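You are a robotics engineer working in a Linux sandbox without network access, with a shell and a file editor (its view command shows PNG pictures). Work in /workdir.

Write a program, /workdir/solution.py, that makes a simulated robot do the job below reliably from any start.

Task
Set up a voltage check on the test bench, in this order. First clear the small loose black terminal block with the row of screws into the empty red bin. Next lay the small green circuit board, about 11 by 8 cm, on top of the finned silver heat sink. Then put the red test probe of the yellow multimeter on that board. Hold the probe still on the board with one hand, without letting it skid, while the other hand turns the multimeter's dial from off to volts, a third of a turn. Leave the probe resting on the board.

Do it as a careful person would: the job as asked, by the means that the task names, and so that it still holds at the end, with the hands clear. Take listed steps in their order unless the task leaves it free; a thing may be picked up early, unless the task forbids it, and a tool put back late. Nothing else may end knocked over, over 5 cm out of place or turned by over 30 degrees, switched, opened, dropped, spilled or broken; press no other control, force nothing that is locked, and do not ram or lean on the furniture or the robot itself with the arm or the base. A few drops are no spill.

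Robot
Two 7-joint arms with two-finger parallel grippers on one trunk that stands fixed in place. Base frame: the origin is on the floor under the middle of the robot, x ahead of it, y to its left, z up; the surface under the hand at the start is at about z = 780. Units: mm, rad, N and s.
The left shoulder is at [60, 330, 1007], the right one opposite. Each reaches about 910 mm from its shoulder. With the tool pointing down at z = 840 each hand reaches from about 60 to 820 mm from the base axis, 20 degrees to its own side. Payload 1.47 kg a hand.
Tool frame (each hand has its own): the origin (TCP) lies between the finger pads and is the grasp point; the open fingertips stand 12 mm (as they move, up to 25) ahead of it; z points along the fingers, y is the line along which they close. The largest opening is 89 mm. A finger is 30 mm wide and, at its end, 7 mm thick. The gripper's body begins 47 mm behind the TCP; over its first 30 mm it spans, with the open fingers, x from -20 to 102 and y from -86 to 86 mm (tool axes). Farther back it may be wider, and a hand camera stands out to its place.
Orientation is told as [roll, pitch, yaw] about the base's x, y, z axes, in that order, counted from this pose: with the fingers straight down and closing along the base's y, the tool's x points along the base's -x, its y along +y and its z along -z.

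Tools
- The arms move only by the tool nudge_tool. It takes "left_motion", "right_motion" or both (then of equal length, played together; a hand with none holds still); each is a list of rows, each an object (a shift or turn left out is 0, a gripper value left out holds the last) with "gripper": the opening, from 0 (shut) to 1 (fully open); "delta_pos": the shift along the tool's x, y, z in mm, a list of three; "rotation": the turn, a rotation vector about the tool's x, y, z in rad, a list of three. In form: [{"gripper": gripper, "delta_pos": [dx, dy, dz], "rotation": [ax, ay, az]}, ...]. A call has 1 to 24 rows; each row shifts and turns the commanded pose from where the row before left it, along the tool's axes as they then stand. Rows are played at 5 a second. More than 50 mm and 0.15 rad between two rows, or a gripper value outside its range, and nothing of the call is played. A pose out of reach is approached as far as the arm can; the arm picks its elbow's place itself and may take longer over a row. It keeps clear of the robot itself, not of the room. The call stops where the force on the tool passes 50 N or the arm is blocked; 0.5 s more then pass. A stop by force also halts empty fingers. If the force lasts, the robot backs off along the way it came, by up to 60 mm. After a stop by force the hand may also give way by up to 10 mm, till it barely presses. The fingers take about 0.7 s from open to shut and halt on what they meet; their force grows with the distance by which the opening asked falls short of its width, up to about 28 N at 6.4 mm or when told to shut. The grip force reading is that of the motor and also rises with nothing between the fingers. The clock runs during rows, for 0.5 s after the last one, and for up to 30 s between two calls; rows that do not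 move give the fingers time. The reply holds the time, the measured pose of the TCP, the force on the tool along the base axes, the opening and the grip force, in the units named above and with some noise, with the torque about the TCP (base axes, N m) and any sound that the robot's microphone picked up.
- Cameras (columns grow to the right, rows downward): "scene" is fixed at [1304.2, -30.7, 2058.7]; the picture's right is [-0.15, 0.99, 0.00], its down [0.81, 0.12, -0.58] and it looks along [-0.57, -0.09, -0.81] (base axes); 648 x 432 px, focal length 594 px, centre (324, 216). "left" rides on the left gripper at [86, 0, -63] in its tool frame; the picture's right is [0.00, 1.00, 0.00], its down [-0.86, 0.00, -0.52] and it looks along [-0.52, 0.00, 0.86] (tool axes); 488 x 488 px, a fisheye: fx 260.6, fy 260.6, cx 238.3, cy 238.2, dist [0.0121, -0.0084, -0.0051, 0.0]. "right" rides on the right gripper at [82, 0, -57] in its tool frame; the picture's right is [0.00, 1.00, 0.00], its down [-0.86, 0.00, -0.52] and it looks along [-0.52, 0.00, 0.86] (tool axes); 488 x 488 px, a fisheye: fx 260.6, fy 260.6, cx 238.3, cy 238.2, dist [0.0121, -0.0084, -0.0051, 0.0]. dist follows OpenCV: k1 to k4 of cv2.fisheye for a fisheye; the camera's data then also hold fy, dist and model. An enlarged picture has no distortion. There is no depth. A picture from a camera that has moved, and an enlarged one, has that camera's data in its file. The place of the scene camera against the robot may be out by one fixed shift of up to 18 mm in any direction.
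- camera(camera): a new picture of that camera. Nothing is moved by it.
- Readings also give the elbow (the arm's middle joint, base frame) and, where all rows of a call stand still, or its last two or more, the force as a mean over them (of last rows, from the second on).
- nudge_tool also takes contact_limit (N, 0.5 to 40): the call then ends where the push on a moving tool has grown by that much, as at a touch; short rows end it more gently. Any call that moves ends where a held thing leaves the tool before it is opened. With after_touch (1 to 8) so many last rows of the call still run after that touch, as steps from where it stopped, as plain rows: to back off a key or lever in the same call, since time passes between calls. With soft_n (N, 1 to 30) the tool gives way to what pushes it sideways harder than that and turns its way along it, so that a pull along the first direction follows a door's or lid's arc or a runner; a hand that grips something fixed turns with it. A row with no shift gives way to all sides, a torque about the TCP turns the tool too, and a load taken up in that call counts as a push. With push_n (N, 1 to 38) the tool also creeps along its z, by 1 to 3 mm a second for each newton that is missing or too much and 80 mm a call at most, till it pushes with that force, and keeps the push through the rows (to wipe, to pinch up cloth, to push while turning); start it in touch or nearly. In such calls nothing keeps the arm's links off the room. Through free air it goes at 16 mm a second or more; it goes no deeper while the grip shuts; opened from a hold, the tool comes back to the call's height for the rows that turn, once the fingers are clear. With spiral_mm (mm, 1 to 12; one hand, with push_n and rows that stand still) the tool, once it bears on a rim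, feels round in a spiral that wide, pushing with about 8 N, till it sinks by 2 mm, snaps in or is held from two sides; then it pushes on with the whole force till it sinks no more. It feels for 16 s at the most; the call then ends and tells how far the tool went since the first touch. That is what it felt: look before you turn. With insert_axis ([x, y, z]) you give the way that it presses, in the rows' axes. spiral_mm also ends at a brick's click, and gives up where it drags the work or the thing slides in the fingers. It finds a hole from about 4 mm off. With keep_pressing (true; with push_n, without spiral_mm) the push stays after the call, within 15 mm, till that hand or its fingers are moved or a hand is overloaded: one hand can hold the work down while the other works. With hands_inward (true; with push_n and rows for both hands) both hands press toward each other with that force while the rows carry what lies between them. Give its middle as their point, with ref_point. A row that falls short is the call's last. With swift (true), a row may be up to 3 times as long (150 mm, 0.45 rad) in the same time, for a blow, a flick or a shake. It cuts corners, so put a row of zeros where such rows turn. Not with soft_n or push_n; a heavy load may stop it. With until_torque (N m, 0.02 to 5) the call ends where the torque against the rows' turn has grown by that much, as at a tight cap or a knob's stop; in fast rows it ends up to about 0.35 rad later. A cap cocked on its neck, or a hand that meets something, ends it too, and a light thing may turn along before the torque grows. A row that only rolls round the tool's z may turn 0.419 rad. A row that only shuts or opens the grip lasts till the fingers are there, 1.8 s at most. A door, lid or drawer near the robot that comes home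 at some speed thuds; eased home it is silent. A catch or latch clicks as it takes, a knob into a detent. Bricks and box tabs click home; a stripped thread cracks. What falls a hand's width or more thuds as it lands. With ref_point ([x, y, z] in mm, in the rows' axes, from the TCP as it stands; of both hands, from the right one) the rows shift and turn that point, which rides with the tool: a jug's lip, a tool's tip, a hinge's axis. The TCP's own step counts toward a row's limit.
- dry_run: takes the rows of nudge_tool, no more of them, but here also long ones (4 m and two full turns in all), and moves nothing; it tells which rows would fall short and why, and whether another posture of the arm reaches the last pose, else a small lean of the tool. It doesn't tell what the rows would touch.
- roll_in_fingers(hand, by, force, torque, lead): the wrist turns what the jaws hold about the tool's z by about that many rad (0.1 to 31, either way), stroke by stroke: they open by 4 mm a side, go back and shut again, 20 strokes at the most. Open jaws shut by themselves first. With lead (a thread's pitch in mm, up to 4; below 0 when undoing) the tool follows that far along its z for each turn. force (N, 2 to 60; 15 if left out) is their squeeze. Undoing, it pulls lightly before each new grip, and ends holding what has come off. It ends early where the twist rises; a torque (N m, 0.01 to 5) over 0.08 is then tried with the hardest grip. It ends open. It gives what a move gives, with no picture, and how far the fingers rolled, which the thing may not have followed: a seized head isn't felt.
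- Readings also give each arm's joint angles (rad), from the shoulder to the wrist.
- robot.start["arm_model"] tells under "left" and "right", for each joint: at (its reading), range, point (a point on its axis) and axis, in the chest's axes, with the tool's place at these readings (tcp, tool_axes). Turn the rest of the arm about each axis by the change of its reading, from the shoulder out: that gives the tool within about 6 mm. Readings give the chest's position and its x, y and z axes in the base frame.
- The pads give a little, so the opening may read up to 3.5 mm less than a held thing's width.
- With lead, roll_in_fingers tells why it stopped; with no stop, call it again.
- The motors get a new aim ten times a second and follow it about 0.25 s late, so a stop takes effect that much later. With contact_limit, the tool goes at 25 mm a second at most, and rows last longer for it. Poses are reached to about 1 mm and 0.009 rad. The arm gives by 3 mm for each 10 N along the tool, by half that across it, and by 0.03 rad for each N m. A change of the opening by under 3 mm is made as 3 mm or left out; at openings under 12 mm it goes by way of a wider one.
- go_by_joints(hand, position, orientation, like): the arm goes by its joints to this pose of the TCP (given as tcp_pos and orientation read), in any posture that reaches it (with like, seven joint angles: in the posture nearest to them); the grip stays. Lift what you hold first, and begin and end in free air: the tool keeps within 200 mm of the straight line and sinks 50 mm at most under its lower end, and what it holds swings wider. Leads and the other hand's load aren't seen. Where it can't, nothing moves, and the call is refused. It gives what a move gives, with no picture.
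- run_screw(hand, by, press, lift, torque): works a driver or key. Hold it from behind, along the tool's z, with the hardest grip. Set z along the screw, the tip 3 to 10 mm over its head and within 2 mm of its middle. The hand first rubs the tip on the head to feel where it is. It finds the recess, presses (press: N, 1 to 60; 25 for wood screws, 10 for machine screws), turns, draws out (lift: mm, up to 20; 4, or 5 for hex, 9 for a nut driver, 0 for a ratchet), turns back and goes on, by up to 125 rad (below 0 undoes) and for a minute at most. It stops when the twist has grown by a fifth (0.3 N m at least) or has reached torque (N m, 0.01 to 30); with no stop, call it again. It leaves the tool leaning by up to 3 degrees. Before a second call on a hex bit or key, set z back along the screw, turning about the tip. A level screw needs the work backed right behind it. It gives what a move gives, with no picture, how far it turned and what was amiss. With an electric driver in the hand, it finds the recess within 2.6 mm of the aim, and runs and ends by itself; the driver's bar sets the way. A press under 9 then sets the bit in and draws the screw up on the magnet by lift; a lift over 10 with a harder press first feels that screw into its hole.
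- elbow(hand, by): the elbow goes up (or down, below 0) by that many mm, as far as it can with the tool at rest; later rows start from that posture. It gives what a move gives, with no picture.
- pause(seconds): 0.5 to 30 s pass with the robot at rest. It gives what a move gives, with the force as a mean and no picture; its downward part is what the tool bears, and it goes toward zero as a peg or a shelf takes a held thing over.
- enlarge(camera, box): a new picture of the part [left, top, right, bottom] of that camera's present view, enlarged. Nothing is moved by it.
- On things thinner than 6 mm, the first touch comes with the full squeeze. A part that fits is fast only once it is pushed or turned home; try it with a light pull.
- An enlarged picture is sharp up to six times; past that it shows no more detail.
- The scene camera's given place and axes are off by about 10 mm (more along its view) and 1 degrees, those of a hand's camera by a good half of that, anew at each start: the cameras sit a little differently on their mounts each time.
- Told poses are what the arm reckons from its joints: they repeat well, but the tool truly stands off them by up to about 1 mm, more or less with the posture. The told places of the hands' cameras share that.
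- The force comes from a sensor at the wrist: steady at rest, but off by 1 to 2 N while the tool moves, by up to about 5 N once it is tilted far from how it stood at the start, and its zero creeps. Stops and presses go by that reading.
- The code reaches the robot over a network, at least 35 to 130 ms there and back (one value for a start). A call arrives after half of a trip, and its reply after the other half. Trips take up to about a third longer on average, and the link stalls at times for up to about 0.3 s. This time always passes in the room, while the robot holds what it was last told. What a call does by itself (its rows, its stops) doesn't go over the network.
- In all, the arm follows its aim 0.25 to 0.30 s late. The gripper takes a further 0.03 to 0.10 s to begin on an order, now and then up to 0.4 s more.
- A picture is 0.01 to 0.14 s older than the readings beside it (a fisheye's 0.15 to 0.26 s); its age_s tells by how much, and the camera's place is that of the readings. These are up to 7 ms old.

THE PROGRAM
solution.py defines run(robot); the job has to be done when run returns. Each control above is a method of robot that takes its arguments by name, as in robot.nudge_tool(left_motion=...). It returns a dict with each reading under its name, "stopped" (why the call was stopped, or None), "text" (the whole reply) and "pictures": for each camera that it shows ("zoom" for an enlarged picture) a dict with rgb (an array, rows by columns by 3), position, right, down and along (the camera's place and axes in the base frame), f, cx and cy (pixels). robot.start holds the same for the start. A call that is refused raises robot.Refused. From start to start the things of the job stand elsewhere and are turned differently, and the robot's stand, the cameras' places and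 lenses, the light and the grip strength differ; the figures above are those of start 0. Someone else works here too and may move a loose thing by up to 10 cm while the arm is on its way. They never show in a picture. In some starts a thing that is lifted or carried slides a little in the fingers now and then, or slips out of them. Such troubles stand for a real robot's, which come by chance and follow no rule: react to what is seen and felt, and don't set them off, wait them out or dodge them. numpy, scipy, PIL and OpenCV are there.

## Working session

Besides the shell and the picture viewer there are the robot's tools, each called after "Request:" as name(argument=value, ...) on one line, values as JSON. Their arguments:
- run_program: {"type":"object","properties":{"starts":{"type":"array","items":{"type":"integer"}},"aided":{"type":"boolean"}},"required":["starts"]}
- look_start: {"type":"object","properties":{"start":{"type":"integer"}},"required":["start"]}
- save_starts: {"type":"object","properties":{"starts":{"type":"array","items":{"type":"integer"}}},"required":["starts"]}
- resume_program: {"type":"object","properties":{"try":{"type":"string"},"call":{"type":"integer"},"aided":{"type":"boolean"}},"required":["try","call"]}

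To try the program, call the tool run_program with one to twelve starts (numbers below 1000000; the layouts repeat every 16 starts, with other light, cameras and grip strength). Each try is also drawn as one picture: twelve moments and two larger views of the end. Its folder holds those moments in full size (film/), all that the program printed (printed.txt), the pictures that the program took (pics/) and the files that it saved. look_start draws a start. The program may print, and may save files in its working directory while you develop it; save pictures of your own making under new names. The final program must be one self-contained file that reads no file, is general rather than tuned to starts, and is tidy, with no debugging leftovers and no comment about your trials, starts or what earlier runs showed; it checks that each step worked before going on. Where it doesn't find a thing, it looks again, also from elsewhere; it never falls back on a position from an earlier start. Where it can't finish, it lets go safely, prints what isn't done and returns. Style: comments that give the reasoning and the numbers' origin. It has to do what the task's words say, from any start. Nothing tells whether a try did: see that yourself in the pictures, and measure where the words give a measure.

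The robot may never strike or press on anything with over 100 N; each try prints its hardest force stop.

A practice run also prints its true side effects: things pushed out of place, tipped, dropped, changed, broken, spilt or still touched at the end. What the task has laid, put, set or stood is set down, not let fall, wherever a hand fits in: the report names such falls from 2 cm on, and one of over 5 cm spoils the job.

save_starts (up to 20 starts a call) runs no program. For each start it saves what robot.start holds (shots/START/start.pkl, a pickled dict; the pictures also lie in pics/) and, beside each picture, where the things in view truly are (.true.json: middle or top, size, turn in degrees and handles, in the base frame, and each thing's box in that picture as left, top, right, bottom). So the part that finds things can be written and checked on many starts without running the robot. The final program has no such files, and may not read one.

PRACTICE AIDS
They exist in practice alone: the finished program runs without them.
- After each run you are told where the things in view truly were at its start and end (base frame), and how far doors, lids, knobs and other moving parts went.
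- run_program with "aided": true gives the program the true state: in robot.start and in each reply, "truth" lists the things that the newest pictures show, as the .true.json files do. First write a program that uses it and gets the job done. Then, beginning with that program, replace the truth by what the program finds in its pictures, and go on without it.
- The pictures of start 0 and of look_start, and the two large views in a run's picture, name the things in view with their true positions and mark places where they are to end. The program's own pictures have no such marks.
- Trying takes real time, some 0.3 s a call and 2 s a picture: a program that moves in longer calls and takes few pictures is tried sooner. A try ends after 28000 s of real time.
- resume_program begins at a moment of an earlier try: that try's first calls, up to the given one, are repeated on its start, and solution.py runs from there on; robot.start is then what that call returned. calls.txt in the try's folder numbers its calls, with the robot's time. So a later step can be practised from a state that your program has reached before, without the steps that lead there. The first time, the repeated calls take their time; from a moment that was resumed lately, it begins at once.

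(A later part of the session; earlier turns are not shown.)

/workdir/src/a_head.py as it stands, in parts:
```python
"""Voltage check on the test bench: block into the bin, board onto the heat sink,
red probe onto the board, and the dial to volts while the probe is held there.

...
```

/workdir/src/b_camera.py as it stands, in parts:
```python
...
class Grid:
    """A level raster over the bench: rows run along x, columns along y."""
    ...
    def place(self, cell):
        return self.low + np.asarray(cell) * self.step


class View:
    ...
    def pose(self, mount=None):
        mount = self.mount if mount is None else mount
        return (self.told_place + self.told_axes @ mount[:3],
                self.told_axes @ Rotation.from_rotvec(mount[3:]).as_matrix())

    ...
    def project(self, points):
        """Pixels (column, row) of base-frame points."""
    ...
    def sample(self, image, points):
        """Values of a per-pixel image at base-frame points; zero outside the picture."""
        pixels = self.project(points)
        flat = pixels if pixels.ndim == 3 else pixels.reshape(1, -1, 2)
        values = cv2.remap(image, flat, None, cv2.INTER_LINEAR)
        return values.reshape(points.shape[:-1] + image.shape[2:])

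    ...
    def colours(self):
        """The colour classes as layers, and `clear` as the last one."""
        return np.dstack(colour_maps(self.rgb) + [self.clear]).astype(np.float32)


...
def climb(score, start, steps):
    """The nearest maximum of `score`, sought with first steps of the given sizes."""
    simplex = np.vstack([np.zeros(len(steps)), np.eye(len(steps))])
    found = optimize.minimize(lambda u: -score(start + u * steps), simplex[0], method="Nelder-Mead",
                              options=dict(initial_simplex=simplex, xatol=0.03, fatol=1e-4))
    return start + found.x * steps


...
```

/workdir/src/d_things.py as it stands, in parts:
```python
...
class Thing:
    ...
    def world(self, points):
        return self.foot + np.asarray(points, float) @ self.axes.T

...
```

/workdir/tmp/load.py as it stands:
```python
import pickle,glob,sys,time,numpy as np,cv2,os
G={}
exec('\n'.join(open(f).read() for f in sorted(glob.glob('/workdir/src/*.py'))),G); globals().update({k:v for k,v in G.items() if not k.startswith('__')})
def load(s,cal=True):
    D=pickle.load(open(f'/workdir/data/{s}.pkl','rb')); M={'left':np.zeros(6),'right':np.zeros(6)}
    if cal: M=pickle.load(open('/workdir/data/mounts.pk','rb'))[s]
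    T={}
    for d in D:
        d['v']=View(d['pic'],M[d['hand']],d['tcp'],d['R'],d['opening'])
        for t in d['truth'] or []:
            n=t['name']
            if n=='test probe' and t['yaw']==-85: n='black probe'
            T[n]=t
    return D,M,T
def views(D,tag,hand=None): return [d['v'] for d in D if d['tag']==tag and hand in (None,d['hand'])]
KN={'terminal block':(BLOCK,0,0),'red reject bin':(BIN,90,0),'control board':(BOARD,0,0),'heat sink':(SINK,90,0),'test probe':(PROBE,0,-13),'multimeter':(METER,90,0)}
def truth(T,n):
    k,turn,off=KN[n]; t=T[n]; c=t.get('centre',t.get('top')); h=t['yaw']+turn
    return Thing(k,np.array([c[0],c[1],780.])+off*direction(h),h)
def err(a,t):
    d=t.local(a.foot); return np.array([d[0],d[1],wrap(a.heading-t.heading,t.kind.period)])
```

```bash
cd /workdir/tmp && cat > v7.py <<'E'
from load import *
rows=[]
for s in (25,28,17):
    D,M,T=load(s); V=views(D,'survey','right'); t=truth(T,'red reject bin'); print(s,t.foot,t.heading)
    ims=[]
    for v in V[:1]+V[3:]:
        im=v.rgb.copy()
        c=np.array([[a*120,b*80,z] for z in (0,75) for a,b in ((1,1),(1,-1),(-1,-1),(-1,1))])
        for p in v.project(t.world(c)): cv2.circle(im,tuple(int(x) for x in p),2,(255,255,0),-1)
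        ims+=[im,np.dstack([v.colours[...,RED],v.colours[...,GREEN],1-v.colours[...,-1]])*255]
    rows.append(np.hstack(ims))
cv2.imwrite('m.png',np.vstack(rows).astype(np.uint8)[...,::-1])
E
python3 v7.py
```

```text
25 [ 581. -441.  780.] 95.0
28 [ 502. -580.  780.] 120.0
17 [ 552. -609.  780.] 68.0
```

View /workdir/tmp/m.png

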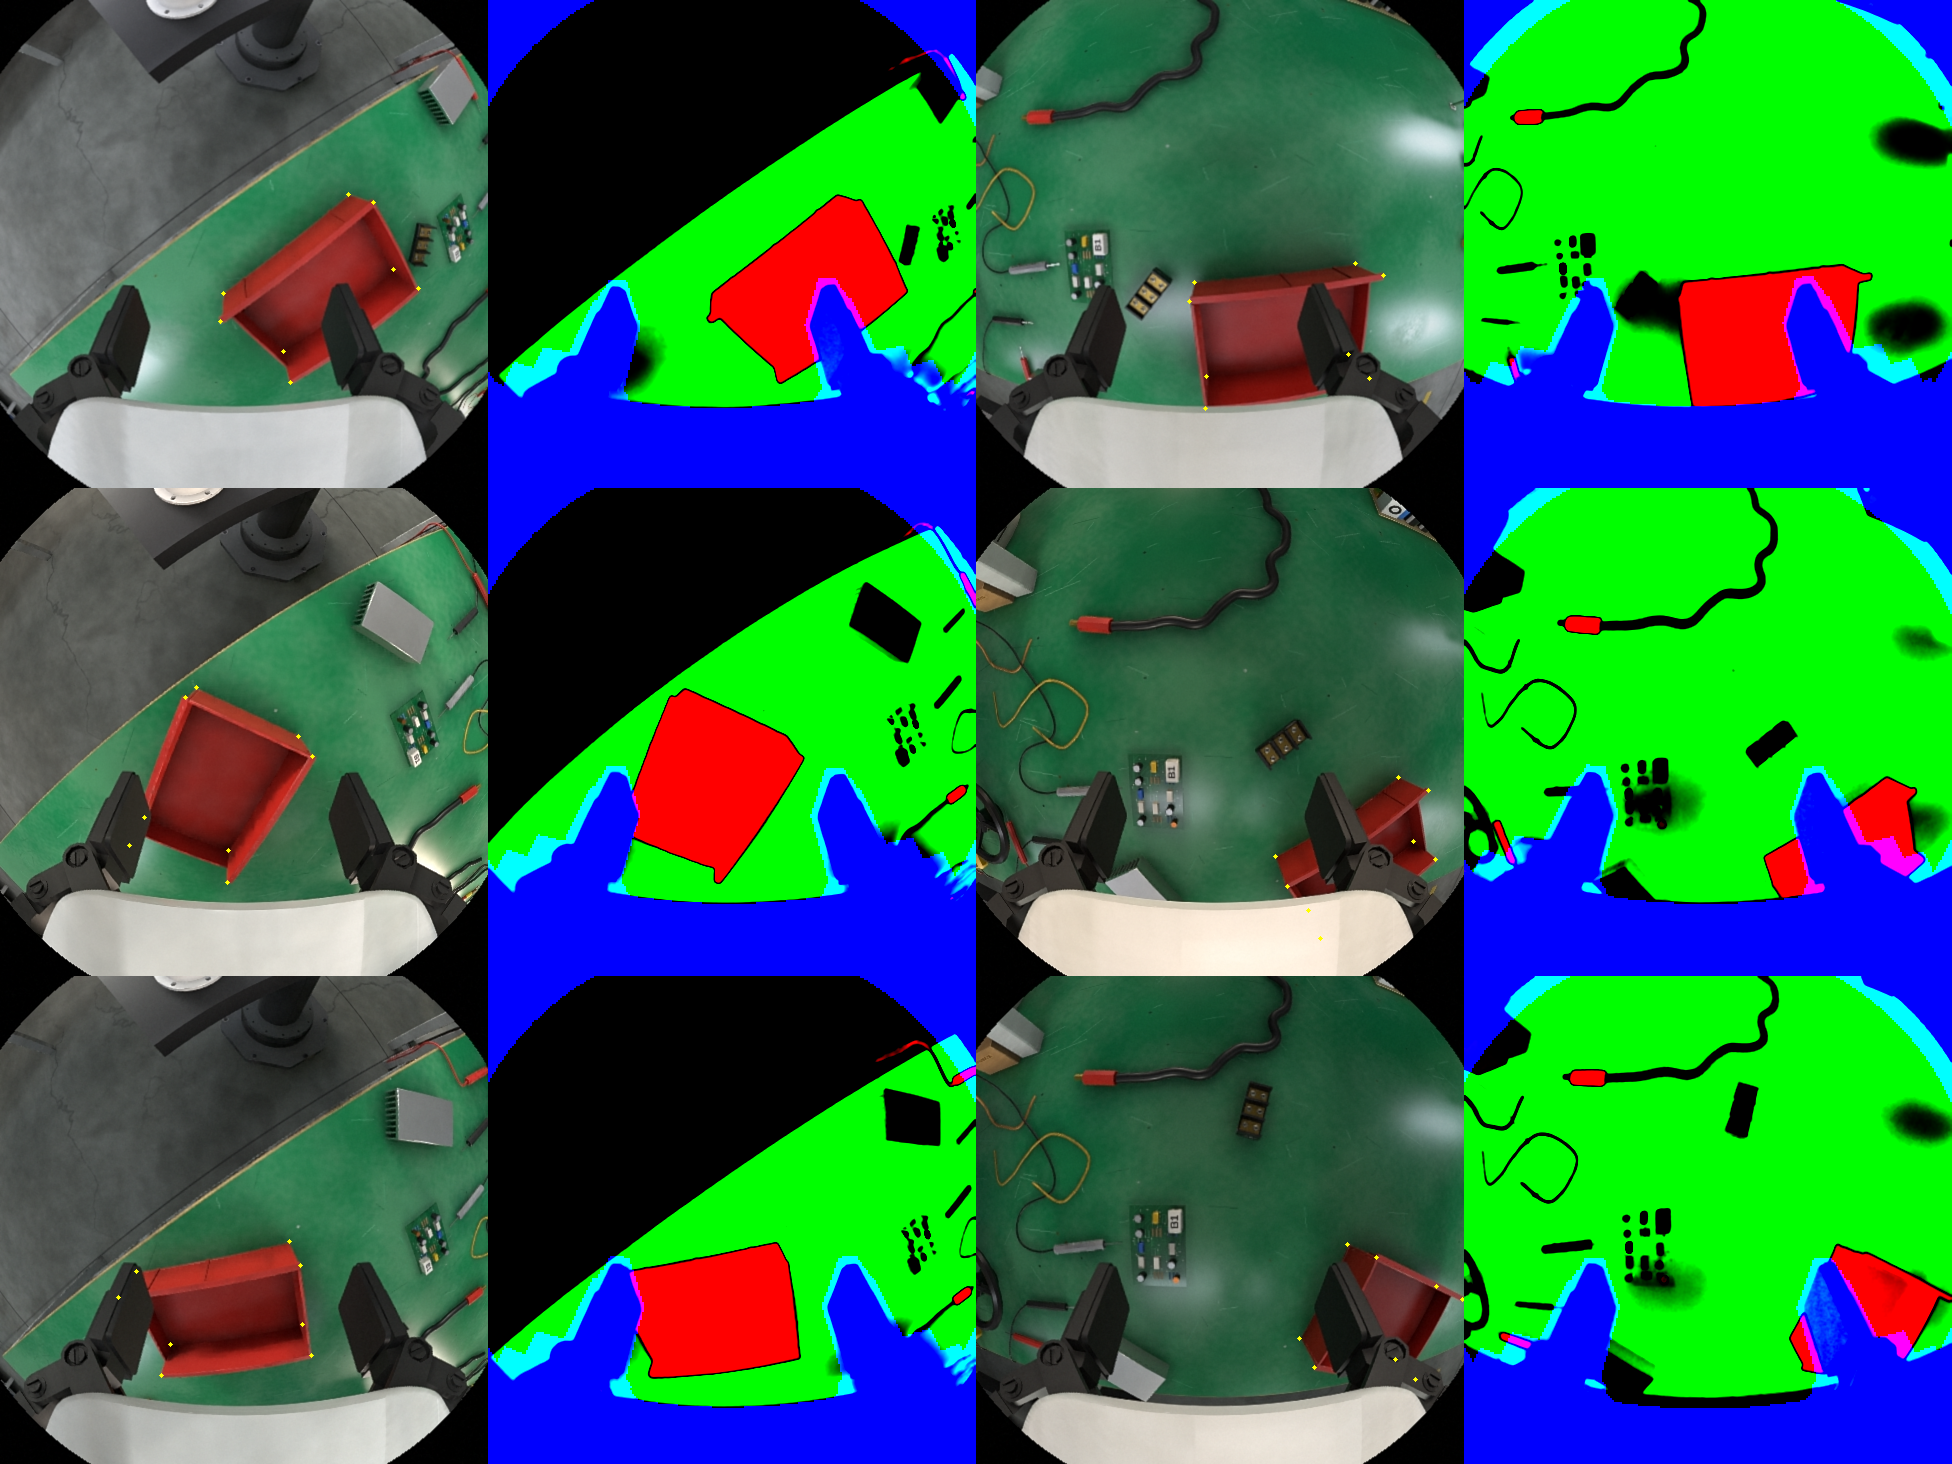

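```bash
cd /workdir/tmp && cat > lay.py <<'E'
from load import *
for s in range(16,32):
    D,M,T=load(s); o=f'{s%16:2d} '
    for n in KN:
        t=truth(T,n); o+=f'{n.split()[-1][:5]}({t.foot[0]:.0f},{t.foot[1]:.0f},{t.heading:.0f}) '
    for n in ('black probe','scope probe'):
        if n in T: c=T[n]['centre']; o+=f'{n[:5]}({c[0]:.0f},{c[1]:.0f}) '
    print(o)
E
python3 lay.py
cat > v8.py <<'E'
from load import *
ims=[]
for s in (16,17,18,20):
    D,M,T=load(s)
    for tag in ('terminal block zoom','multimeter zoom','test probe zoom'):
        ims.append(views(D,tag)[0].rgb)
cv2.imwrite('m.png',np.vstack([np.hstack(ims[i::3]) for i in range(3)])[...,::-1])
E
python3 v8.py
```

```text
 0 block(778,-232,146) bin(507,-589,187) board(620,-260,0) sink(504,-211,88) probe(411,-197,103) multi(478,224,12) black(514,-76) scope(618,-156) 
 1 block(846,-384,166) bin(552,-609,68) board(670,-260,0) sink(475,-200,56) probe(476,2,86) multi(528,224,12) black(564,-76) scope(668,-156) 
 2 block(782,-147,169) bin(529,-381,180) board(670,-160,0) sink(550,-97,90) probe(458,-139,-123) multi(528,324,12) black(564,24) scope(668,-56) 
 3 block(779,-365,-11) bin(545,-496,160) board(640,-217,-2) sink(459,-196,-15) probe(674,126,20) multi(478,274,12) black(514,-26) scope(618,-106) 
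 4 block(782,-315,-104) bin(538,-530,176) board(620,-260,0) sink(440,-221,132) probe(422,-68,-76) multi(478,224,12) black(514,-76) scope(618,-156) 
 5 block(725,-166,49) bin(454,-438,217) board(620,-210,0) sink(485,-189,126) probe(396,25,-117) multi(478,274,12) black(514,-26) scope(618,-106) 
 6 block(768,-433,-123) bin(502,-472,223) board(741,-173,-178) sink(500,-147,90) probe(407,-6,-179) multi(478,274,12) black(514,-26) scope(618,-106) 
 7 block(572,-349,3) bin(456,-554,133) board(620,-260,0) sink(439,-221,249) probe(700,72,34) multi(478,224,12) black(514,-76) scope(618,-156) 
 8 block(770,-223,-177) bin(534,-514,8) board(620,-210,0) sink(419,-185,47) probe(636,163,94) multi(478,274,12) black(514,-26) scope(618,-106) 
 9 block(637,-252,-39) bin(581,-441,95) board(670,-160,0) sink(441,-65,-78) probe(444,24,-3) multi(528,324,12) black(564,24) scope(668,-56) 
10 block(784,-172,-7) bin(552,-396,5) board(620,-210,0) sink(499,-165,-86) probe(393,-174,-49) multi(478,274,12) black(514,-26) scope(618,-106) 
11 block(821,-322,-114) bin(636,-532,-42) board(641,-296,-60) sink(449,-240,220) probe(484,67,-44) multi(528,274,12) black(564,-26) scope(668,-105) 
12 block(692,-430,-53) bin(502,-580,120) board(620,-260,0) sink(445,-230,33) probe(493,29,12) multi(478,224,12) black(515,-76) scope(618,-155) 
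13 block(788,-346,-81) bin(480,-482,229) board(637,-252,-160) sink(426,-169,248) probe(436,-48,91) multi(478,274,12) black(514,-26) scope(618,-105) 
14 block(487,-185,70) bin(479,-384,240) board(632,-175,0) sink(392,-144,98) probe(386,28,-121) multi(478,324,12) black(514,24) scope(618,-56) 
15 block(806,-494,-132) bin(508,-536,214) board(684,-317,-15) sink(470,-293,-4) probe(460,-155,-64) multi(528,224,12) black(564,-76) scope(668,-156) 
```

View /workdir/tmp/m.png

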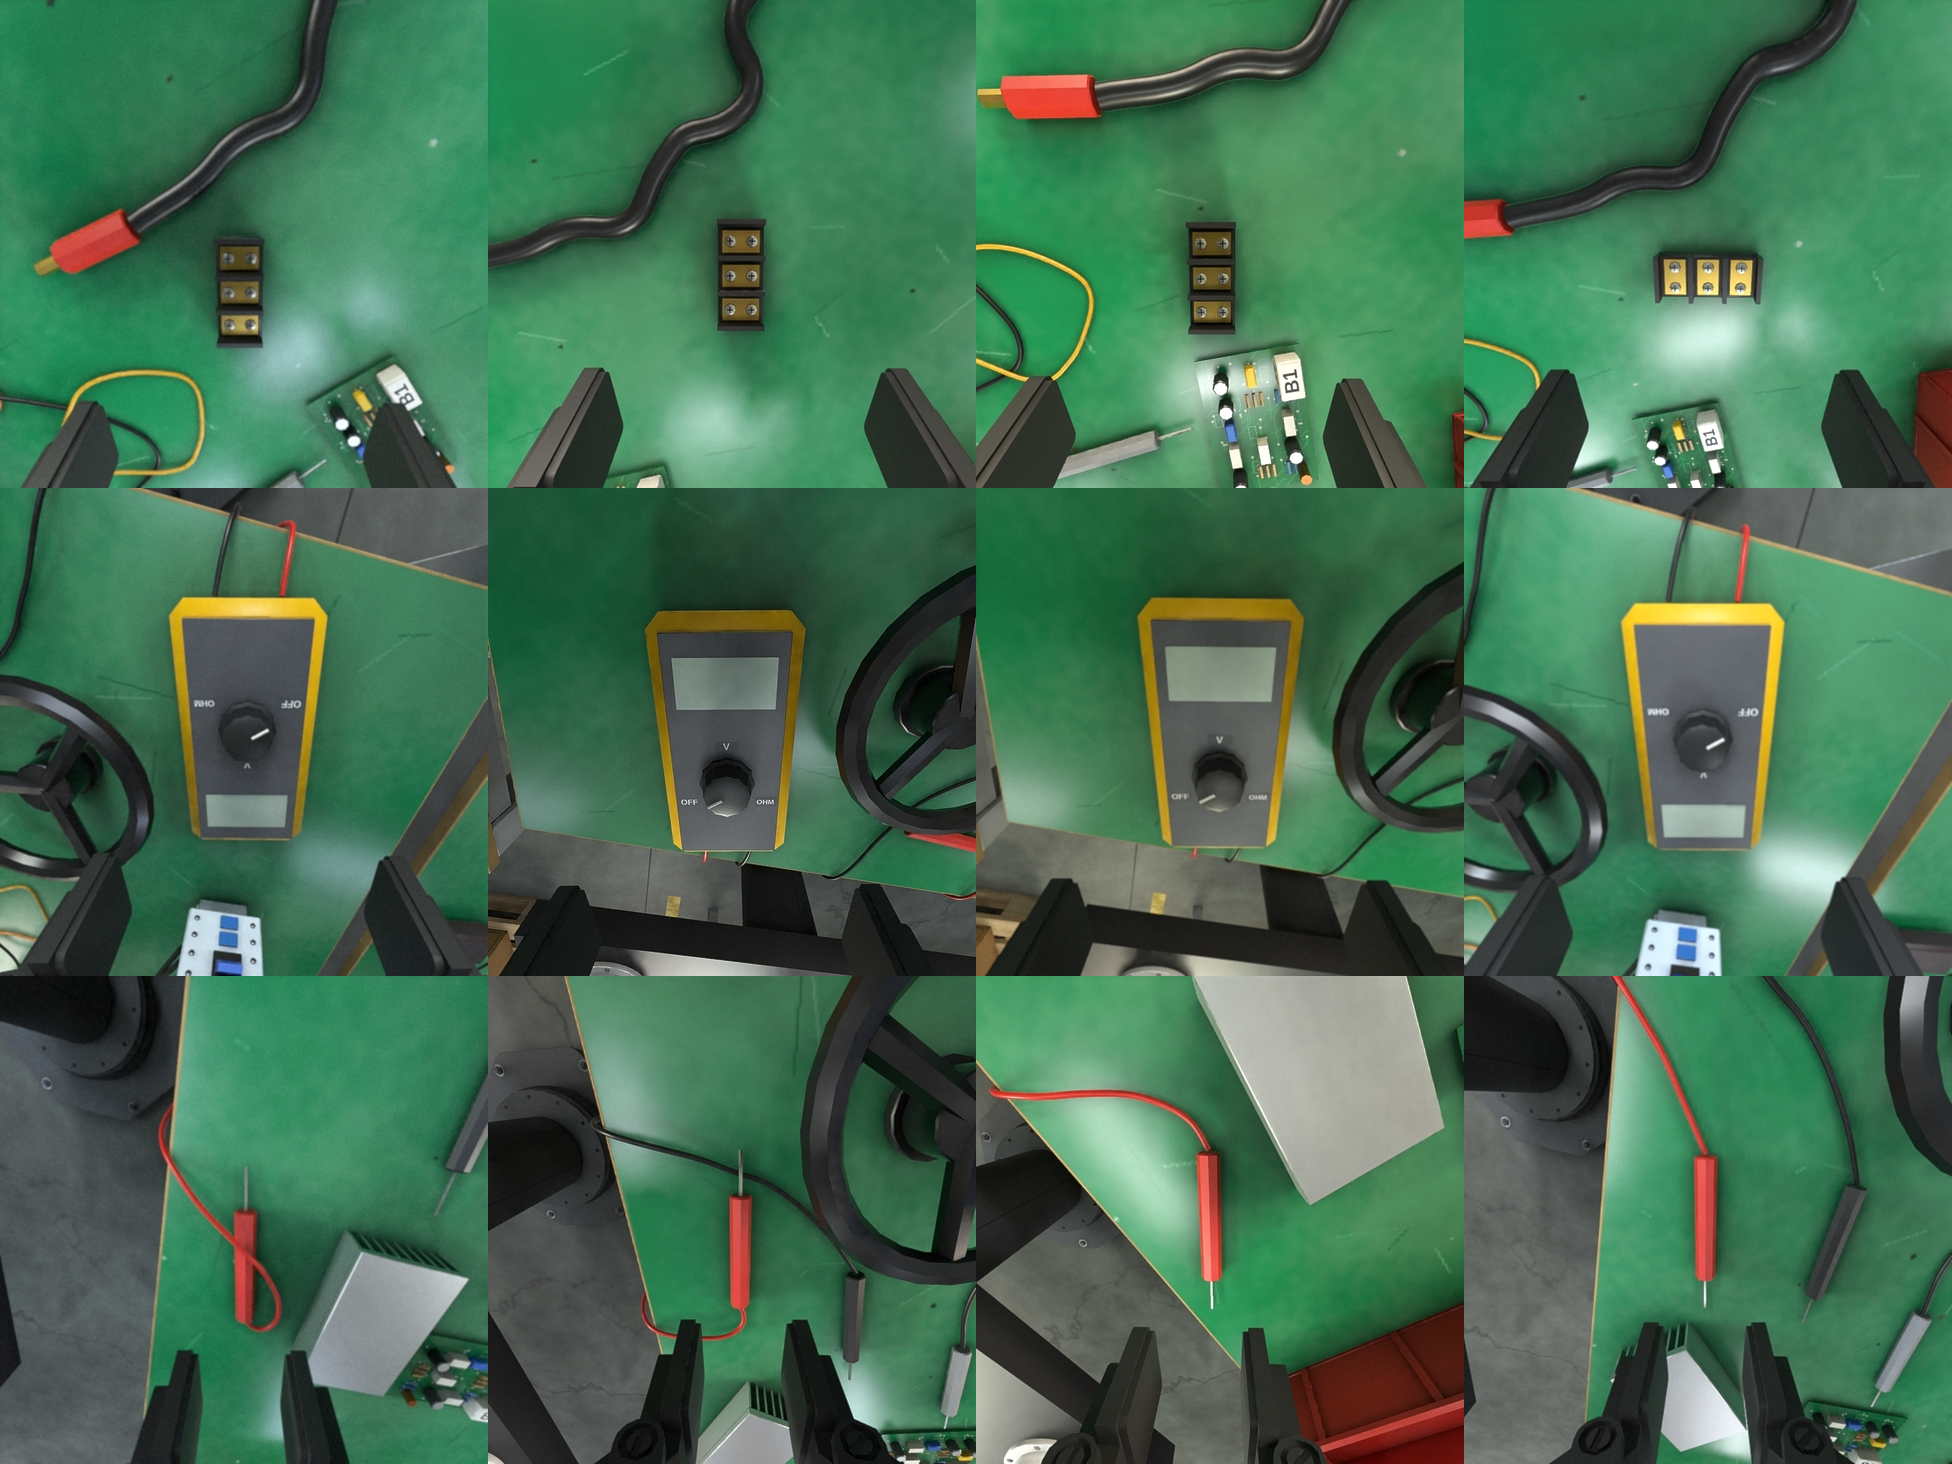

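```bash
cd /workdir && cat > src/d_things.py <<'E'


# ----------------------------------------------------------------------------- finding things

GREEN, RED, YELLOW, BLUE, PALE, DARK, LIGHT = range(7)


def ramp(value, zero, one):
    return np.clip((value - zero) / (one - zero), 0, 1)


def colour_maps(rgb):
    """How much each pixel is of each colour class, 0 to 1. Hues are ratios and lightness is
    counted against the bench's own green, so exposure and colour cast hardly matter."""
    r, g, b = cv2.split(cv2.GaussianBlur(rgb.astype(np.float32), (0, 0), 0.8))
    top = np.maximum(np.maximum(r, g), b)
    over_red, over_blue = (g - r) / (top + 20), (g - b) / (top + 20)
    bench = (over_red > 0.2) & (over_blue > 0.1)
    light = top / (np.median(g[bench]) if bench.sum() > 500 else 120)
    green = ramp(over_red, 0.10, 0.26) * ramp(over_blue, 0.0, 0.08)
    red = ramp(over_red, -0.18, -0.42) * ramp(over_blue, 0.25, 0.15)
    return [green, red,
            ramp(over_blue, 0.14, 0.30) * ramp(over_red, 0.12, -0.04) * ramp(over_red, -0.55, -0.40),
            ramp(over_blue, -0.10, -0.28),
            ramp(np.maximum(np.abs(over_red), np.abs(over_blue)), 0.24, 0.09) * ramp(light, 0.55, 0.95),
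            ramp(light, 0.95, 0.6) * (1 - green) * (1 - red),
            ramp(np.log2(light + 0.01), -1.2, 1.0)]


@dataclass(frozen=True)
class Cue:
    """Points of a thing (x along it, z up from its foot) that show a colour, and points next
    to them that don't. Where the side walls have that colour too, `walls` gives each point's
    outward direction: seen from that side, the outline runs along the foot instead of the top.
    `strict` weighs the colour against the thing where it shows outside."""
    colour: int
    inside: np.ndarray
    outside: np.ndarray
    weight: float = 1.0
    walls: np.ndarray = None
    strict: float = 1.0


def rim(x, y, z, length, width, gap, count):
    """Points along a rectangle's sides, `gap` outside of them, with their outward directions."""
    along = np.linspace(-0.42, 0.42, count)
    across = np.linspace(-0.3, 0.3, max(1, round(count * width / length)) + 1)
    points = np.array([(t * length, side * (width / 2 + gap), 0, side) for side in (-1, 1) for t in along]
                      + [(side * (length / 2 + gap), t * width, side, 0) for side in (-1, 1) for t in across])
    return np.c_[points[:, :2] + (x, y), np.full(len(points), z)], points[:, 2:]


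def patch(colour, x, y, z, length, width, gap, weight=1.0, count=6, solid=False, strict=1.0):
    """A rectangle of one colour on a different ground; `solid` if its sides share the colour."""
    inside, outward = rim(x, y, z, length, width, -min(gap, 0.3 * width), count)
    return Cue(colour, inside, rim(x, y, z, length, width, gap, count)[0], weight, outward if solid else None, strict)


def stripe(colour, start, end, z, beside, weight):
    """A thin line of one colour along a thing's axis, with none of it `beside` mm to each side."""
    inside = np.array([(x, 0, z) for x in np.linspace(start, end, 4)] * 2)
    return Cue(colour, inside, inside + np.repeat([(0, beside, 0), (0, -beside, 0)], 4, axis=0), weight)


def swapped(cue):
    """The same outline where the colour is that of the ground."""
    return replace(cue, inside=cue.outside, outside=cue.inside)


# The looks of the things; all sizes are measured from the hand cameras' pictures.

BP = dict(x=21.5, z=14, l=15, w=23, top=21, L=70, W=30)
def block_cues(gap):
    plates = [patch(YELLOW, x, 0, BP['z'], BP['l'], BP['w'], gap + 1, 0.5, 3) for x in (-BP['x'], 0, BP['x'])]
    return plates + [patch(DARK, 0, 0, BP['top'], BP['L'], BP['W'], gap, 1.5, solid=True)]


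def board_cues(gap):
    """The board is green on green, so it is known by its parts: cans, relays and a white box."""
    cans = [patch(PALE, x, y, 20, 8, 8, gap, 0.5, 2) for x, y in ((-38, 21.5), (-19, -21), (19.5, 21.5), (39.5, 21.5))]
    relays = [patch(PALE, x, y, 15, 16, 7.5, gap, 1, 3) for x, y in ((-19, 0.5), (-19, 21), (0.5, -20.5))]
    return cans + relays + [patch(BLUE, 0, 21, 15, 15, 7, gap, 1.5, 3), patch(YELLOW, 38.5, 0.5, 15, 14, 7, gap, 1.5, 3),
                            patch(PALE, 37, -25, 20, 29, 17, gap, 1.5, 4)]


def sink_cues(gap):
    return [patch(PALE, 0, 0, 36, 110, 70, gap, 2, 8), swapped(patch(GREEN, 0, 0, 36, 110, 70, gap, 1, 8))]


LOW = dict(z=40)
def bin_cues(gap):
    """A red box whose front wall is cut down to half its height."""
    cue = patch(RED, 0, 0, 75, 240, 160, gap, 1, 12, solid=True)
    for points in (cue.inside, cue.outside):
        points[cue.walls[:, 0] > 0, 2] = LOW['z']
    return [cue]


def probe_cues(gap):
    """Both edges have to show, or one edge of any wide red thing would pass for half a probe.
    Its x points to the metal tip, away from the lead."""
    return [patch(RED, 0, 0, 7, 86, 13.5, gap, 1, 10, strict=2),
            stripe(RED, -46, -52, 6, 8, 0.06), swapped(stripe(GREEN, 50, 66, 7, 5, 0.06))]


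def meter_cues(gap):
    return [swapped(patch(YELLOW, 0, 0, 42, 159, 77, min(gap, 3), 2, 10)), patch(LIGHT, 52, 0, 42, 32, 63, gap),
            swapped(patch(LIGHT, DIAL_OFFSET, 0, 55, 36, 36, gap + 4, 0.5))]


@dataclass(frozen=True)
class Kind:
    """A kind of thing: its box, its looks, the least match that counts as found (about midway
    between true and false likenesses), and after how many degrees it looks the same."""
    name: str
    size: tuple
    cues: object
    least: float
    period: int = 360


DIAL_OFFSET = -15.0  # the dial's axis along the meter, whose x points to its display
BLOCK = Kind("terminal block", (70, 30, 24), block_cues, 0.3, 180)
BIN = Kind("red bin", (240, 160, 75), bin_cues, 0.45)
BOARD = Kind("circuit board", (110, 75, 20), board_cues, 0.3)
SINK = Kind("heat sink", (110, 70, 36), sink_cues, 0.5, 180)
PROBE = Kind("red probe", (86, 13.5, 13.5), probe_cues, 0.4)  # its handle; the metal tip adds 27 mm
METER = Kind("multimeter", (180, 94, 42), meter_cues, 0.35)


def direction(degrees):
    return np.array([np.cos(np.radians(degrees)), np.sin(np.radians(degrees)), 0])


def wrap(degrees, period=360):
    return (degrees + period / 2) % period - period / 2


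@dataclass(frozen=True)
class Thing:
    """A thing lying level: the middle of its foot, the heading of its x, how well it matched
    its looks, and what share of them the pictures showed."""
    kind: Kind
    foot: np.ndarray
    heading: float
    match: float = 0.0
    seen: float = 0.0

    @property
    def axes(self):
        return np.column_stack([direction(self.heading), direction(self.heading + 90), (0, 0, 1)])

    @property
    def top(self):
        return self.foot[2] + self.kind.size[2]

    def world(self, points):
        return self.foot + np.asarray(points, float) @ self.axes.T

    def local(self, points):
        return (points - self.foot) @ self.axes


class Template:
    """A kind's cues as one weighted list of points, for edges `gap` mm wide."""

    def __init__(self, kind, gap):
        cues = kind.cues(gap)
        counts = [len(cue.inside) for cue in cues]
        self.points = np.array([np.vstack([getattr(cue, side) for cue in cues]) for side in ("inside", "outside")])
        self.walls = np.vstack([np.zeros((len(cue.inside), 2)) if cue.walls is None else cue.walls for cue in cues])
        self.colour = np.repeat([cue.colour for cue in cues], counts)
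        self.strict = np.repeat([cue.strict for cue in cues], counts)
        self.weight = np.repeat([cue.weight / len(cue.inside) for cue in cues], counts) / sum(cue.weight for cue in cues)

    def rate(self, thing, views):
        """`thing` with its match: 1 for a perfect likeness, 0 for none or where no view shows it."""
        found, seen = 0, 0
        for view in views:
            eye = thing.local(view.pose()[0])
            points = self.points.copy()
            points[:, ((eye[:2] - points[0, :, :2]) * self.walls).sum(1) > 0, 2] = 0
            values = view.sample(view.colours, thing.world(points))
            shown = values[:, np.arange(len(self.colour)), self.colour]
            trust = values[..., -1].min(0) * (300 / np.linalg.norm(eye)) ** 3  # near views are sharper
            found, seen = found + trust * (shown[0] - self.strict * shown[1]), seen + trust
        weight = self.weight / np.maximum(seen, 0.1)
        return replace(thing, match=float(weight @ found), seen=float(weight @ seen))


def refine(thing, views, gaps=(4, 2, 1)):
    """The best match near `thing`, first on wide edges and then on narrow ones."""
    def posed(guess):
        return replace(thing, foot=np.array([guess[0], guess[1], thing.foot[2]]), heading=guess[2])

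    guess = np.array([*thing.foot[:2], thing.heading])
    for gap in gaps:
        template = Template(thing.kind, gap)
        guess = climb(lambda g: template.rate(posed(g), views).match, guess, [gap, gap, 120 * gap / thing.kind.size[0]])
    return Template(thing.kind, 3).rate(posed(guess), views)


def search(kind, views, grid, level):
    """The best few places in `grid` for a thing of this kind that stands at height `level`.

    The views are laid flat at the thing's height and its template is slid over them. That
    smears a tall thing by about a quarter of its height, so its edges start that wide.
    """
    gaps = [gap for gap in (16, 8) if gap < kind.size[2] / 4] + [4, 2, 1]
    template = Template(kind, gaps[0])
    plane = grid.at(level + np.average(template.points[0, :, 2], weights=template.weight))
    found, seen = 0, 0
    for view in views:
        values = view.sample(view.colours, plane)
        trust = values[..., -1:] * (300 / np.linalg.norm(plane - view.pose()[0], axis=-1, keepdims=True)) ** 3
        found, seen = found + trust * values, seen + trust
    colours = cv2.GaussianBlur((found / np.maximum(seen, 0.1)).astype(np.float32), (0, 0), gaps[0] / grid.step / 2)
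    half = int(np.linalg.norm(template.points[..., :2], axis=-1).max() / grid.step) + 2
    headings = np.arange(0, kind.period, min(10, np.degrees(2 * gaps[0] / grid.step / half)))
    scores = np.zeros((len(headings), *grid.shape), np.float32)
    for score, heading in zip(scores, headings):
        cells = (Thing(kind, np.zeros(3), heading).world(template.points)[..., :2] / grid.step).round().astype(int) + half
        for colour in set(template.colour):
            kernel, own = np.zeros((2 * half + 1,) * 2, np.float32), template.colour == colour
            for side, weight in enumerate((template.weight, -template.weight * template.strict)):
                np.add.at(kernel, tuple(cells[side, own].T), weight[own])
            score += cv2.filter2D(np.ascontiguousarray(colours[..., colour]), -1, kernel, borderType=cv2.BORDER_CONSTANT)
    best, things = scores.max(0), []
    for _ in range(3):
        cell = np.unravel_index(best.argmax(), best.shape)
        foot, heading = np.array([*grid.place(cell), level]), headings[scores[:, cell[0], cell[1]].argmax()]
        ends = [refine(Thing(kind, foot, heading + turn), views, gaps) for turn in range(0, kind.period, 180)]
        things.append(max(ends, key=lambda thing: thing.match))
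        best[np.linalg.norm(grid.xy - foot[:2], axis=-1) < 0.4 * kind.size[0]] = -9
    return sorted(things, key=lambda thing: -thing.match)
E
cd tmp && cat > tune.py <<'E'
from load import *
import load as Ld
S=[load(s) for s in range(16,32)]
BP=G['BP']; LOW=G['LOW']
def score_block(vals):
    for k,v in zip(BP,vals): BP[k]=v
    t=Template(BLOCK,1.5); r=0
    for D,M,T in S:
        b=truth(T,'terminal block'); r+=t.rate(b,views(D,'terminal block zoom')).match+t.rate(b,views(D,'survey','right')).match
    return r/32
x0=np.array(list(BP.values()),float); print(score_block(x0)); x=climb(score_block,x0,np.ones(7)*2); print(dict(zip(BP,x.round(1))),score_block(x))
for z in range(25,76,5):
    LOW['z']=z; t=Template(BIN,2); o=[]
    for turn in (0,180):
        o.append(np.mean([t.rate(replace(truth(T,'red reject bin'),heading=truth(T,'red reject bin').heading+turn),views(D,'survey')).match for D,M,T in S]))
    print(z,np.round(o,3))
E
python3 tune.py
```

```text
0.4648284669634568
{'x': np.float64(21.9), 'z': np.float64(16.5), 'l': np.float64(15.1), 'w': np.float64(25.2), 'top': np.float64(23.5), 'L': np.float64(67.6), 'W': np.float64(26.7)} 0.5496574725833335
25 [0.337 0.43 ]
30 [0.338 0.434]
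35 [0.339 0.444]
40 [0.341 0.504]
45 [0.342 0.493]
50 [0.345 0.442]
55 [0.351 0.436]
60 [0.366 0.434]
65 [0.383 0.433]
70 [0.419 0.433]
75 [0.433 0.433]
```

```bash
cd /workdir && python3 - <<'E'
import re
p='src/d_things.py'; s=open(p).read()
s=s.replace("""BP = dict(x=21.5, z=14, l=15, w=23, top=21, L=70, W=30)
""","").replace("""    plates = [patch(YELLOW, x, 0, BP['z'], BP['l'], BP['w'], gap + 1, 0.5, 3) for x in (-BP['x'], 0, BP['x'])]
    return plates + [patch(DARK, 0, 0, BP['top'], BP['L'], BP['W'], gap, 1.5, solid=True)]""",
"""    \"\"\"Three brass plates in a black body.\"\"\"
    plates = [patch(YELLOW, x, 0, 16.5, 15, 25, gap + 1, 0.5, 3) for x in (-22, 0, 22)]
    return plates + [patch(DARK, 0, 0, 23.5, 68, 27, gap, 1.5, solid=True)]""")
s=s.replace("LOW = dict(z=40)\n","").replace("LOW['z']","42").replace("cut down to half its height","cut down to 42 mm")
open(p,'w').write(s)
p='tmp/load.py'; s=open(p).read(); s=s.replace("(BIN,90,0)","(BIN,270,0)"); open(p,'w').write(s)
E
cd tmp && cat > f1.py <<'E'
from load import *
grid=Grid((300,-820),(960,480),3)
for s in range(16,32):
    D,M,T=load(s); V=views(D,'survey'); o='';t0=time.time()
    for n in KN:
        t=truth(T,n); r=search(t.kind,V,grid,BENCH); e=err(r[0],t)
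        other=[x.match for x in r if np.linalg.norm(x.foot-t.foot)>25]
        o+=f'{n.split()[-1][:3]} {r[0].match:.2f}/{max(other+[0]):.2f} {np.hypot(*e[:2]):.0f},{e[2]:.0f} | '
    print(s,o,f'{time.time()-t0:.0f}s')
E
cat > f2.py <<'E'
from load import *
for s in range(16,32):
    D,M,T=load(s); o='';t0=time.time()
    for n in KN:
      for tag in (n,n+' zoom'):
        V=views(D,tag)
        if not V: continue
        t=truth(T,n); grid=Grid(t.foot[:2]-130,t.foot[:2]+130,2); r=search(t.kind,V,grid,BENCH); e=err(r[0],t)
        other=[x.match for x in r if np.linalg.norm(x.foot-t.foot)>25]
        o+=f'{n.split()[-1][:3]} {r[0].match:.2f}/{max(other+[0]):.2f} {np.hypot(*e[:2]):.1f},{e[2]:.0f}|'
    print(s,o,f'{time.time()-t0:.0f}s')
E
python3 f1.py > f1.txt & python3 f2.py > f2.txt; wait; cat f1.txt f2.txt
```

```text
16 blo 0.34/0.19 4,2 | bin 0.85/0.00 3,0 | boa 0.62/0.19 2,0 | sin 0.79/0.16 2,0 | pro 0.67/0.27 1,-0 | mul 0.52/0.08 1,-1 |  8s
17 blo 0.57/0.15 0,0 | bin 0.67/0.38 2,-0 | boa 0.61/0.12 1,-0 | sin 0.76/0.27 1,0 | pro 0.81/0.49 1,1 | mul 0.47/0.02 0,-0 |  8s
18 blo 0.44/0.13 2,2 | bin 0.82/0.29 5,-0 | boa 0.59/0.11 2,-0 | sin 0.86/0.27 1,1 | pro 0.80/0.00 1,1 | mul 0.49/0.17 2,0 |  8s
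19 blo 0.50/0.10 3,1 | bin 0.76/0.32 1,-0 | boa 0.64/0.07 1,-0 | sin 0.87/0.29 1,0 | pro 0.76/0.40 1,-0 | mul 0.57/0.04 0,0 |  8s
20 blo 0.46/0.19 3,-0 | bin 0.86/0.24 3,1 | boa 0.51/0.07 3,-0 | sin 0.85/0.18 2,0 | pro 0.63/0.00 2,-0 | mul 0.51/0.03 1,-0 |  8s
21 blo 0.35/0.13 1,0 | bin 0.76/0.16 4,0 | boa 0.61/0.08 0,-0 | sin 0.79/0.27 2,0 | pro 0.83/0.41 3,0 | mul 0.50/0.08 1,0 |  8s
22 blo 0.68/0.20 2,-0 | bin 0.84/0.00 1,0 | boa 0.54/0.11 1,-0 | sin 0.76/0.19 0,-0 | pro 0.80/0.37 0,-0 | mul 0.45/0.09 2,-0 |  8s
23 blo 0.44/0.17 2,-1 | bin 0.61/0.00 4,0 | boa 0.56/0.07 0,-0 | sin 0.87/0.24 2,0 | pro 0.72/0.36 0,1 | mul 0.53/0.06 0,-1 |  7s
24 blo 0.39/0.13 3,-0 | bin 0.85/0.00 4,0 | boa 0.66/0.19 0,0 | sin 0.81/0.25 1,0 | pro 0.52/0.26 2,-180 | mul 0.50/0.03 2,1 |  8s
25 blo 0.42/0.14 2,-0 | bin 0.85/0.00 0,-0 | boa 0.66/0.11 1,-0 | sin 0.70/0.16 1,-0 | pro 0.73/0.38 1,-0 | mul 0.55/0.02 1,-0 |  8s
26 blo 0.43/0.19 1,2 | bin 0.83/0.00 4,0 | boa 0.67/0.19 1,-0 | sin 0.80/0.22 1,-0 | pro 0.81/0.00 2,0 | mul 0.51/0.03 1,-0 |  9s
27 blo 0.54/0.14 1,-2 | bin 0.83/0.32 1,1 | boa 0.40/0.06 1,-1 | sin 0.63/0.24 0,-1 | pro 0.79/0.00 0,0 | mul 0.50/0.17 2,1 |  8s
28 blo 0.60/0.16 2,5 | bin 0.60/0.00 4,0 | boa 0.61/0.07 1,0 | sin 0.82/0.20 2,1 | pro 0.46/0.23 0,-1 | mul 0.52/0.09 0,-0 |  8s
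29 blo 0.59/0.22 1,1 | bin 0.77/0.33 0,-0 | boa 0.60/0.07 1,-1 | sin 0.87/0.19 0,1 | pro 0.79/0.00 1,1 | mul 0.57/0.01 1,0 |  8s
30 blo 0.50/0.12 1,-1 | bin 0.59/0.30 4,1 | boa 0.69/0.07 1,0 | sin 0.71/0.18 1,1 | pro 0.81/0.33 0,-1 | mul 0.50/0.10 0,-0 |  8s
31 blo 0.53/0.21 1,-1 | bin 0.81/0.31 1,0 | boa 0.58/0.14 2,-1 | sin 0.84/0.20 2,-0 | pro 0.54/0.00 2,1 | mul 0.43/0.15 1,0 |  8s
16 blo 0.76/0.26 3.5,1|blo 0.78/0.27 3.6,0|boa 0.75/0.29 1.9,0|boa 0.79/0.28 1.4,0|sin 1.00/0.43 1.1,1|sin 1.00/0.43 1.1,1|pro 0.72/0.34 1.6,-0|pro 0.72/0.34 1.6,-0|mul 0.57/0.16 1.3,-1|mul 0.57/0.16 1.4,-1| 3s
17 blo 0.81/0.17 1.0,1|blo 0.78/0.14 1.2,0|boa 0.80/0.31 2.0,-0|boa 0.84/0.31 1.7,-1|sin 0.97/0.34 0.8,0|sin 0.97/0.00 1.2,0|pro 0.85/0.39 3.3,0|pro 0.87/0.54 3.3,0|mul 0.57/0.16 1.2,-0|mul 0.60/0.18 1.0,-1| 3s
18 blo 0.88/0.24 2.1,0|blo 0.86/0.27 2.4,0|boa 0.71/0.13 1.9,-0|boa 0.75/0.14 1.8,-1|sin 0.99/0.36 0.9,0|sin 0.99/0.36 1.4,0|pro 0.87/0.39 2.2,1|pro 0.87/0.39 3.0,0|mul 0.55/0.18 1.2,-1|mul 0.59/0.16 1.0,-0| 3s
19 blo 0.69/0.19 1.3,-0|blo 0.69/0.26 1.1,-0|boa 0.80/0.29 1.4,-0|boa 0.81/0.28 1.2,-1|sin 1.00/0.00 0.6,0|sin 1.00/0.00 1.1,0|pro 0.87/0.51 1.8,-0|pro 0.89/0.52 2.4,-0|mul 0.60/0.16 1.2,1|mul 0.60/0.17 1.8,-0| 3s
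20 blo 0.75/0.19 2.8,-0|blo 0.76/0.22 3.1,0|boa 0.71/0.20 2.6,-0|boa 0.77/0.18 1.7,-0|sin 1.00/0.24 1.3,0|sin 1.00/0.43 0.9,0|pro 0.89/0.32 1.5,-0|pro 0.90/0.43 1.2,-0|mul 0.52/0.16 1.1,-0|mul 0.58/0.16 1.1,-0| 3s
21 blo 0.59/0.22 1.2,-0|blo 0.61/0.21 1.5,-0|boa 0.74/0.30 1.5,-0|boa 0.82/0.31 1.7,-0|sin 1.00/0.43 0.9,0|sin 1.00/0.00 1.4,0|pro 0.89/0.38 2.2,0|pro 0.88/0.40 2.8,-0|mul 0.56/0.21 0.1,-0|mul 0.61/0.22 0.8,-0| 3s
22 blo 0.79/0.16 2.1,1|blo 0.85/0.14 1.4,-0|boa 0.79/0.24 0.7,1|boa 0.81/0.25 0.8,1|sin 1.00/0.36 1.0,0|sin 1.00/0.43 1.4,0|pro 0.77/0.43 0.6,-0|pro 0.78/0.40 0.4,-0|mul 0.54/0.15 1.8,-0|mul 0.58/0.16 1.6,-0| 3s
23 blo 0.62/0.29 1.2,0|blo 0.63/0.29 0.7,0|boa 0.77/0.28 1.8,0|boa 0.82/0.21 2.9,0|sin 1.00/0.36 1.5,-1|sin 1.00/0.36 1.7,-0|pro 0.88/0.45 0.5,0|pro 0.91/0.45 0.7,0|mul 0.52/0.18 1.2,-1|mul 0.58/0.16 1.4,-1| 3s
24 blo 0.69/0.19 1.4,0|blo 0.71/0.21 1.4,0|boa 0.72/0.29 1.0,-0|boa 0.78/0.30 1.3,-1|sin 0.90/0.32 1.5,-0|sin 0.89/0.35 1.5,-0|pro 0.85/0.52 0.8,0|pro 0.86/0.55 0.7,0|mul 0.60/0.20 0.8,-0|mul 0.61/0.16 1.8,1| 3s
25 blo 0.69/0.29 0.7,0|blo 0.66/0.27 1.2,0|boa 0.70/0.30 0.9,-0|boa 0.72/0.31 0.5,-0|sin 0.92/0.31 0.7,0|sin 0.92/0.32 0.4,-0|pro 0.86/0.56 1.9,-0|pro 0.87/0.54 2.6,-0|mul 0.58/0.17 1.0,-0|mul 0.61/0.16 1.1,1| 3s
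26 blo 0.74/0.28 1.6,0|blo 0.76/0.22 2.0,1|boa 0.65/0.21 2.4,0|boa 0.70/0.16 1.8,-1|sin 1.00/0.00 0.6,-0|sin 1.00/0.43 1.0,-0|pro 0.87/0.44 1.0,0|pro 0.88/0.47 1.3,0|mul 0.55/0.22 0.6,-0|mul 0.59/0.21 1.0,-1| 3s
27 blo 0.88/0.20 0.9,-1|blo 0.86/0.21 0.9,-1|boa 0.88/0.21 0.8,0|boa 0.88/0.21 0.3,0|sin 0.49/0.39 4.8,-1|sin 0.76/0.36 1.5,-0|pro 0.85/0.34 0.9,-0|pro 0.87/0.40 1.4,-0|mul 0.64/0.15 1.5,1|mul 0.62/0.15 2.1,1| 3s
28 blo 0.69/0.13 1.4,1|blo 0.67/0.27 1.6,1|boa 0.77/0.30 0.6,-0|boa 0.82/0.18 0.7,-1|sin 0.95/0.41 1.0,1|sin 0.95/0.41 0.7,1|pro 0.66/0.54 3.6,-0|pro 0.66/0.64 3.9,-0|mul 0.58/0.18 1.2,-0|mul 0.59/0.16 1.6,-0| 3s
29 blo 0.74/0.17 0.4,3|blo 0.79/0.20 0.9,2|boa 0.81/0.29 0.2,0|boa 0.80/0.28 0.2,0|sin 0.96/0.24 0.3,0|sin 0.54/0.30 5.2,0|pro 0.87/0.55 1.6,0|pro 0.88/0.46 2.0,0|mul 0.60/0.22 1.4,-0|mul 0.63/0.22 0.6,-0| 3s
30 blo 0.63/0.23 0.5,0|blo 0.57/0.28 1.2,0|boa 0.75/0.27 1.5,0|boa 0.79/0.29 1.5,-0|sin 0.93/0.11 0.3,0|sin 0.93/0.15 0.4,0|pro 0.88/0.43 1.2,-0|pro 0.88/0.36 1.5,-0|mul 0.53/0.15 0.8,-0|mul 0.60/0.16 1.3,-0| 3s
31 blo 0.84/0.24 1.2,-0|blo 0.81/0.22 1.6,-1|boa 0.71/0.26 2.0,-0|boa 0.70/0.27 2.0,-1|sin 0.72/0.19 1.4,-1|sin 0.70/0.22 2.0,-0|pro 0.88/0.41 1.4,1|pro 0.88/0.35 1.3,1|mul 0.59/0.18 2.6,-0|mul 0.61/0.14 2.3,0| 3s
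```

```bash
cd /workdir/tmp && cat > v9.py <<'E'
from load import *
cols=[]
for s,tag,n in ((27,'heat sink','heat sink'),(29,'heat sink zoom','heat sink'),(31,'heat sink zoom','heat sink'),(28,'test probe zoom','test probe')):
    D,M,T=load(s); v=views(D,tag)[0]
    cols.append(np.vstack([v.rgb,np.dstack([v.colours[...,RED],v.colours[...,GREEN],v.colours[...,PALE]])*255]))
cv2.imwrite('m.png',np.hstack(cols).astype(np.uint8)[...,::-1])
E
python3 v9.py
```

```text
(no output)
```

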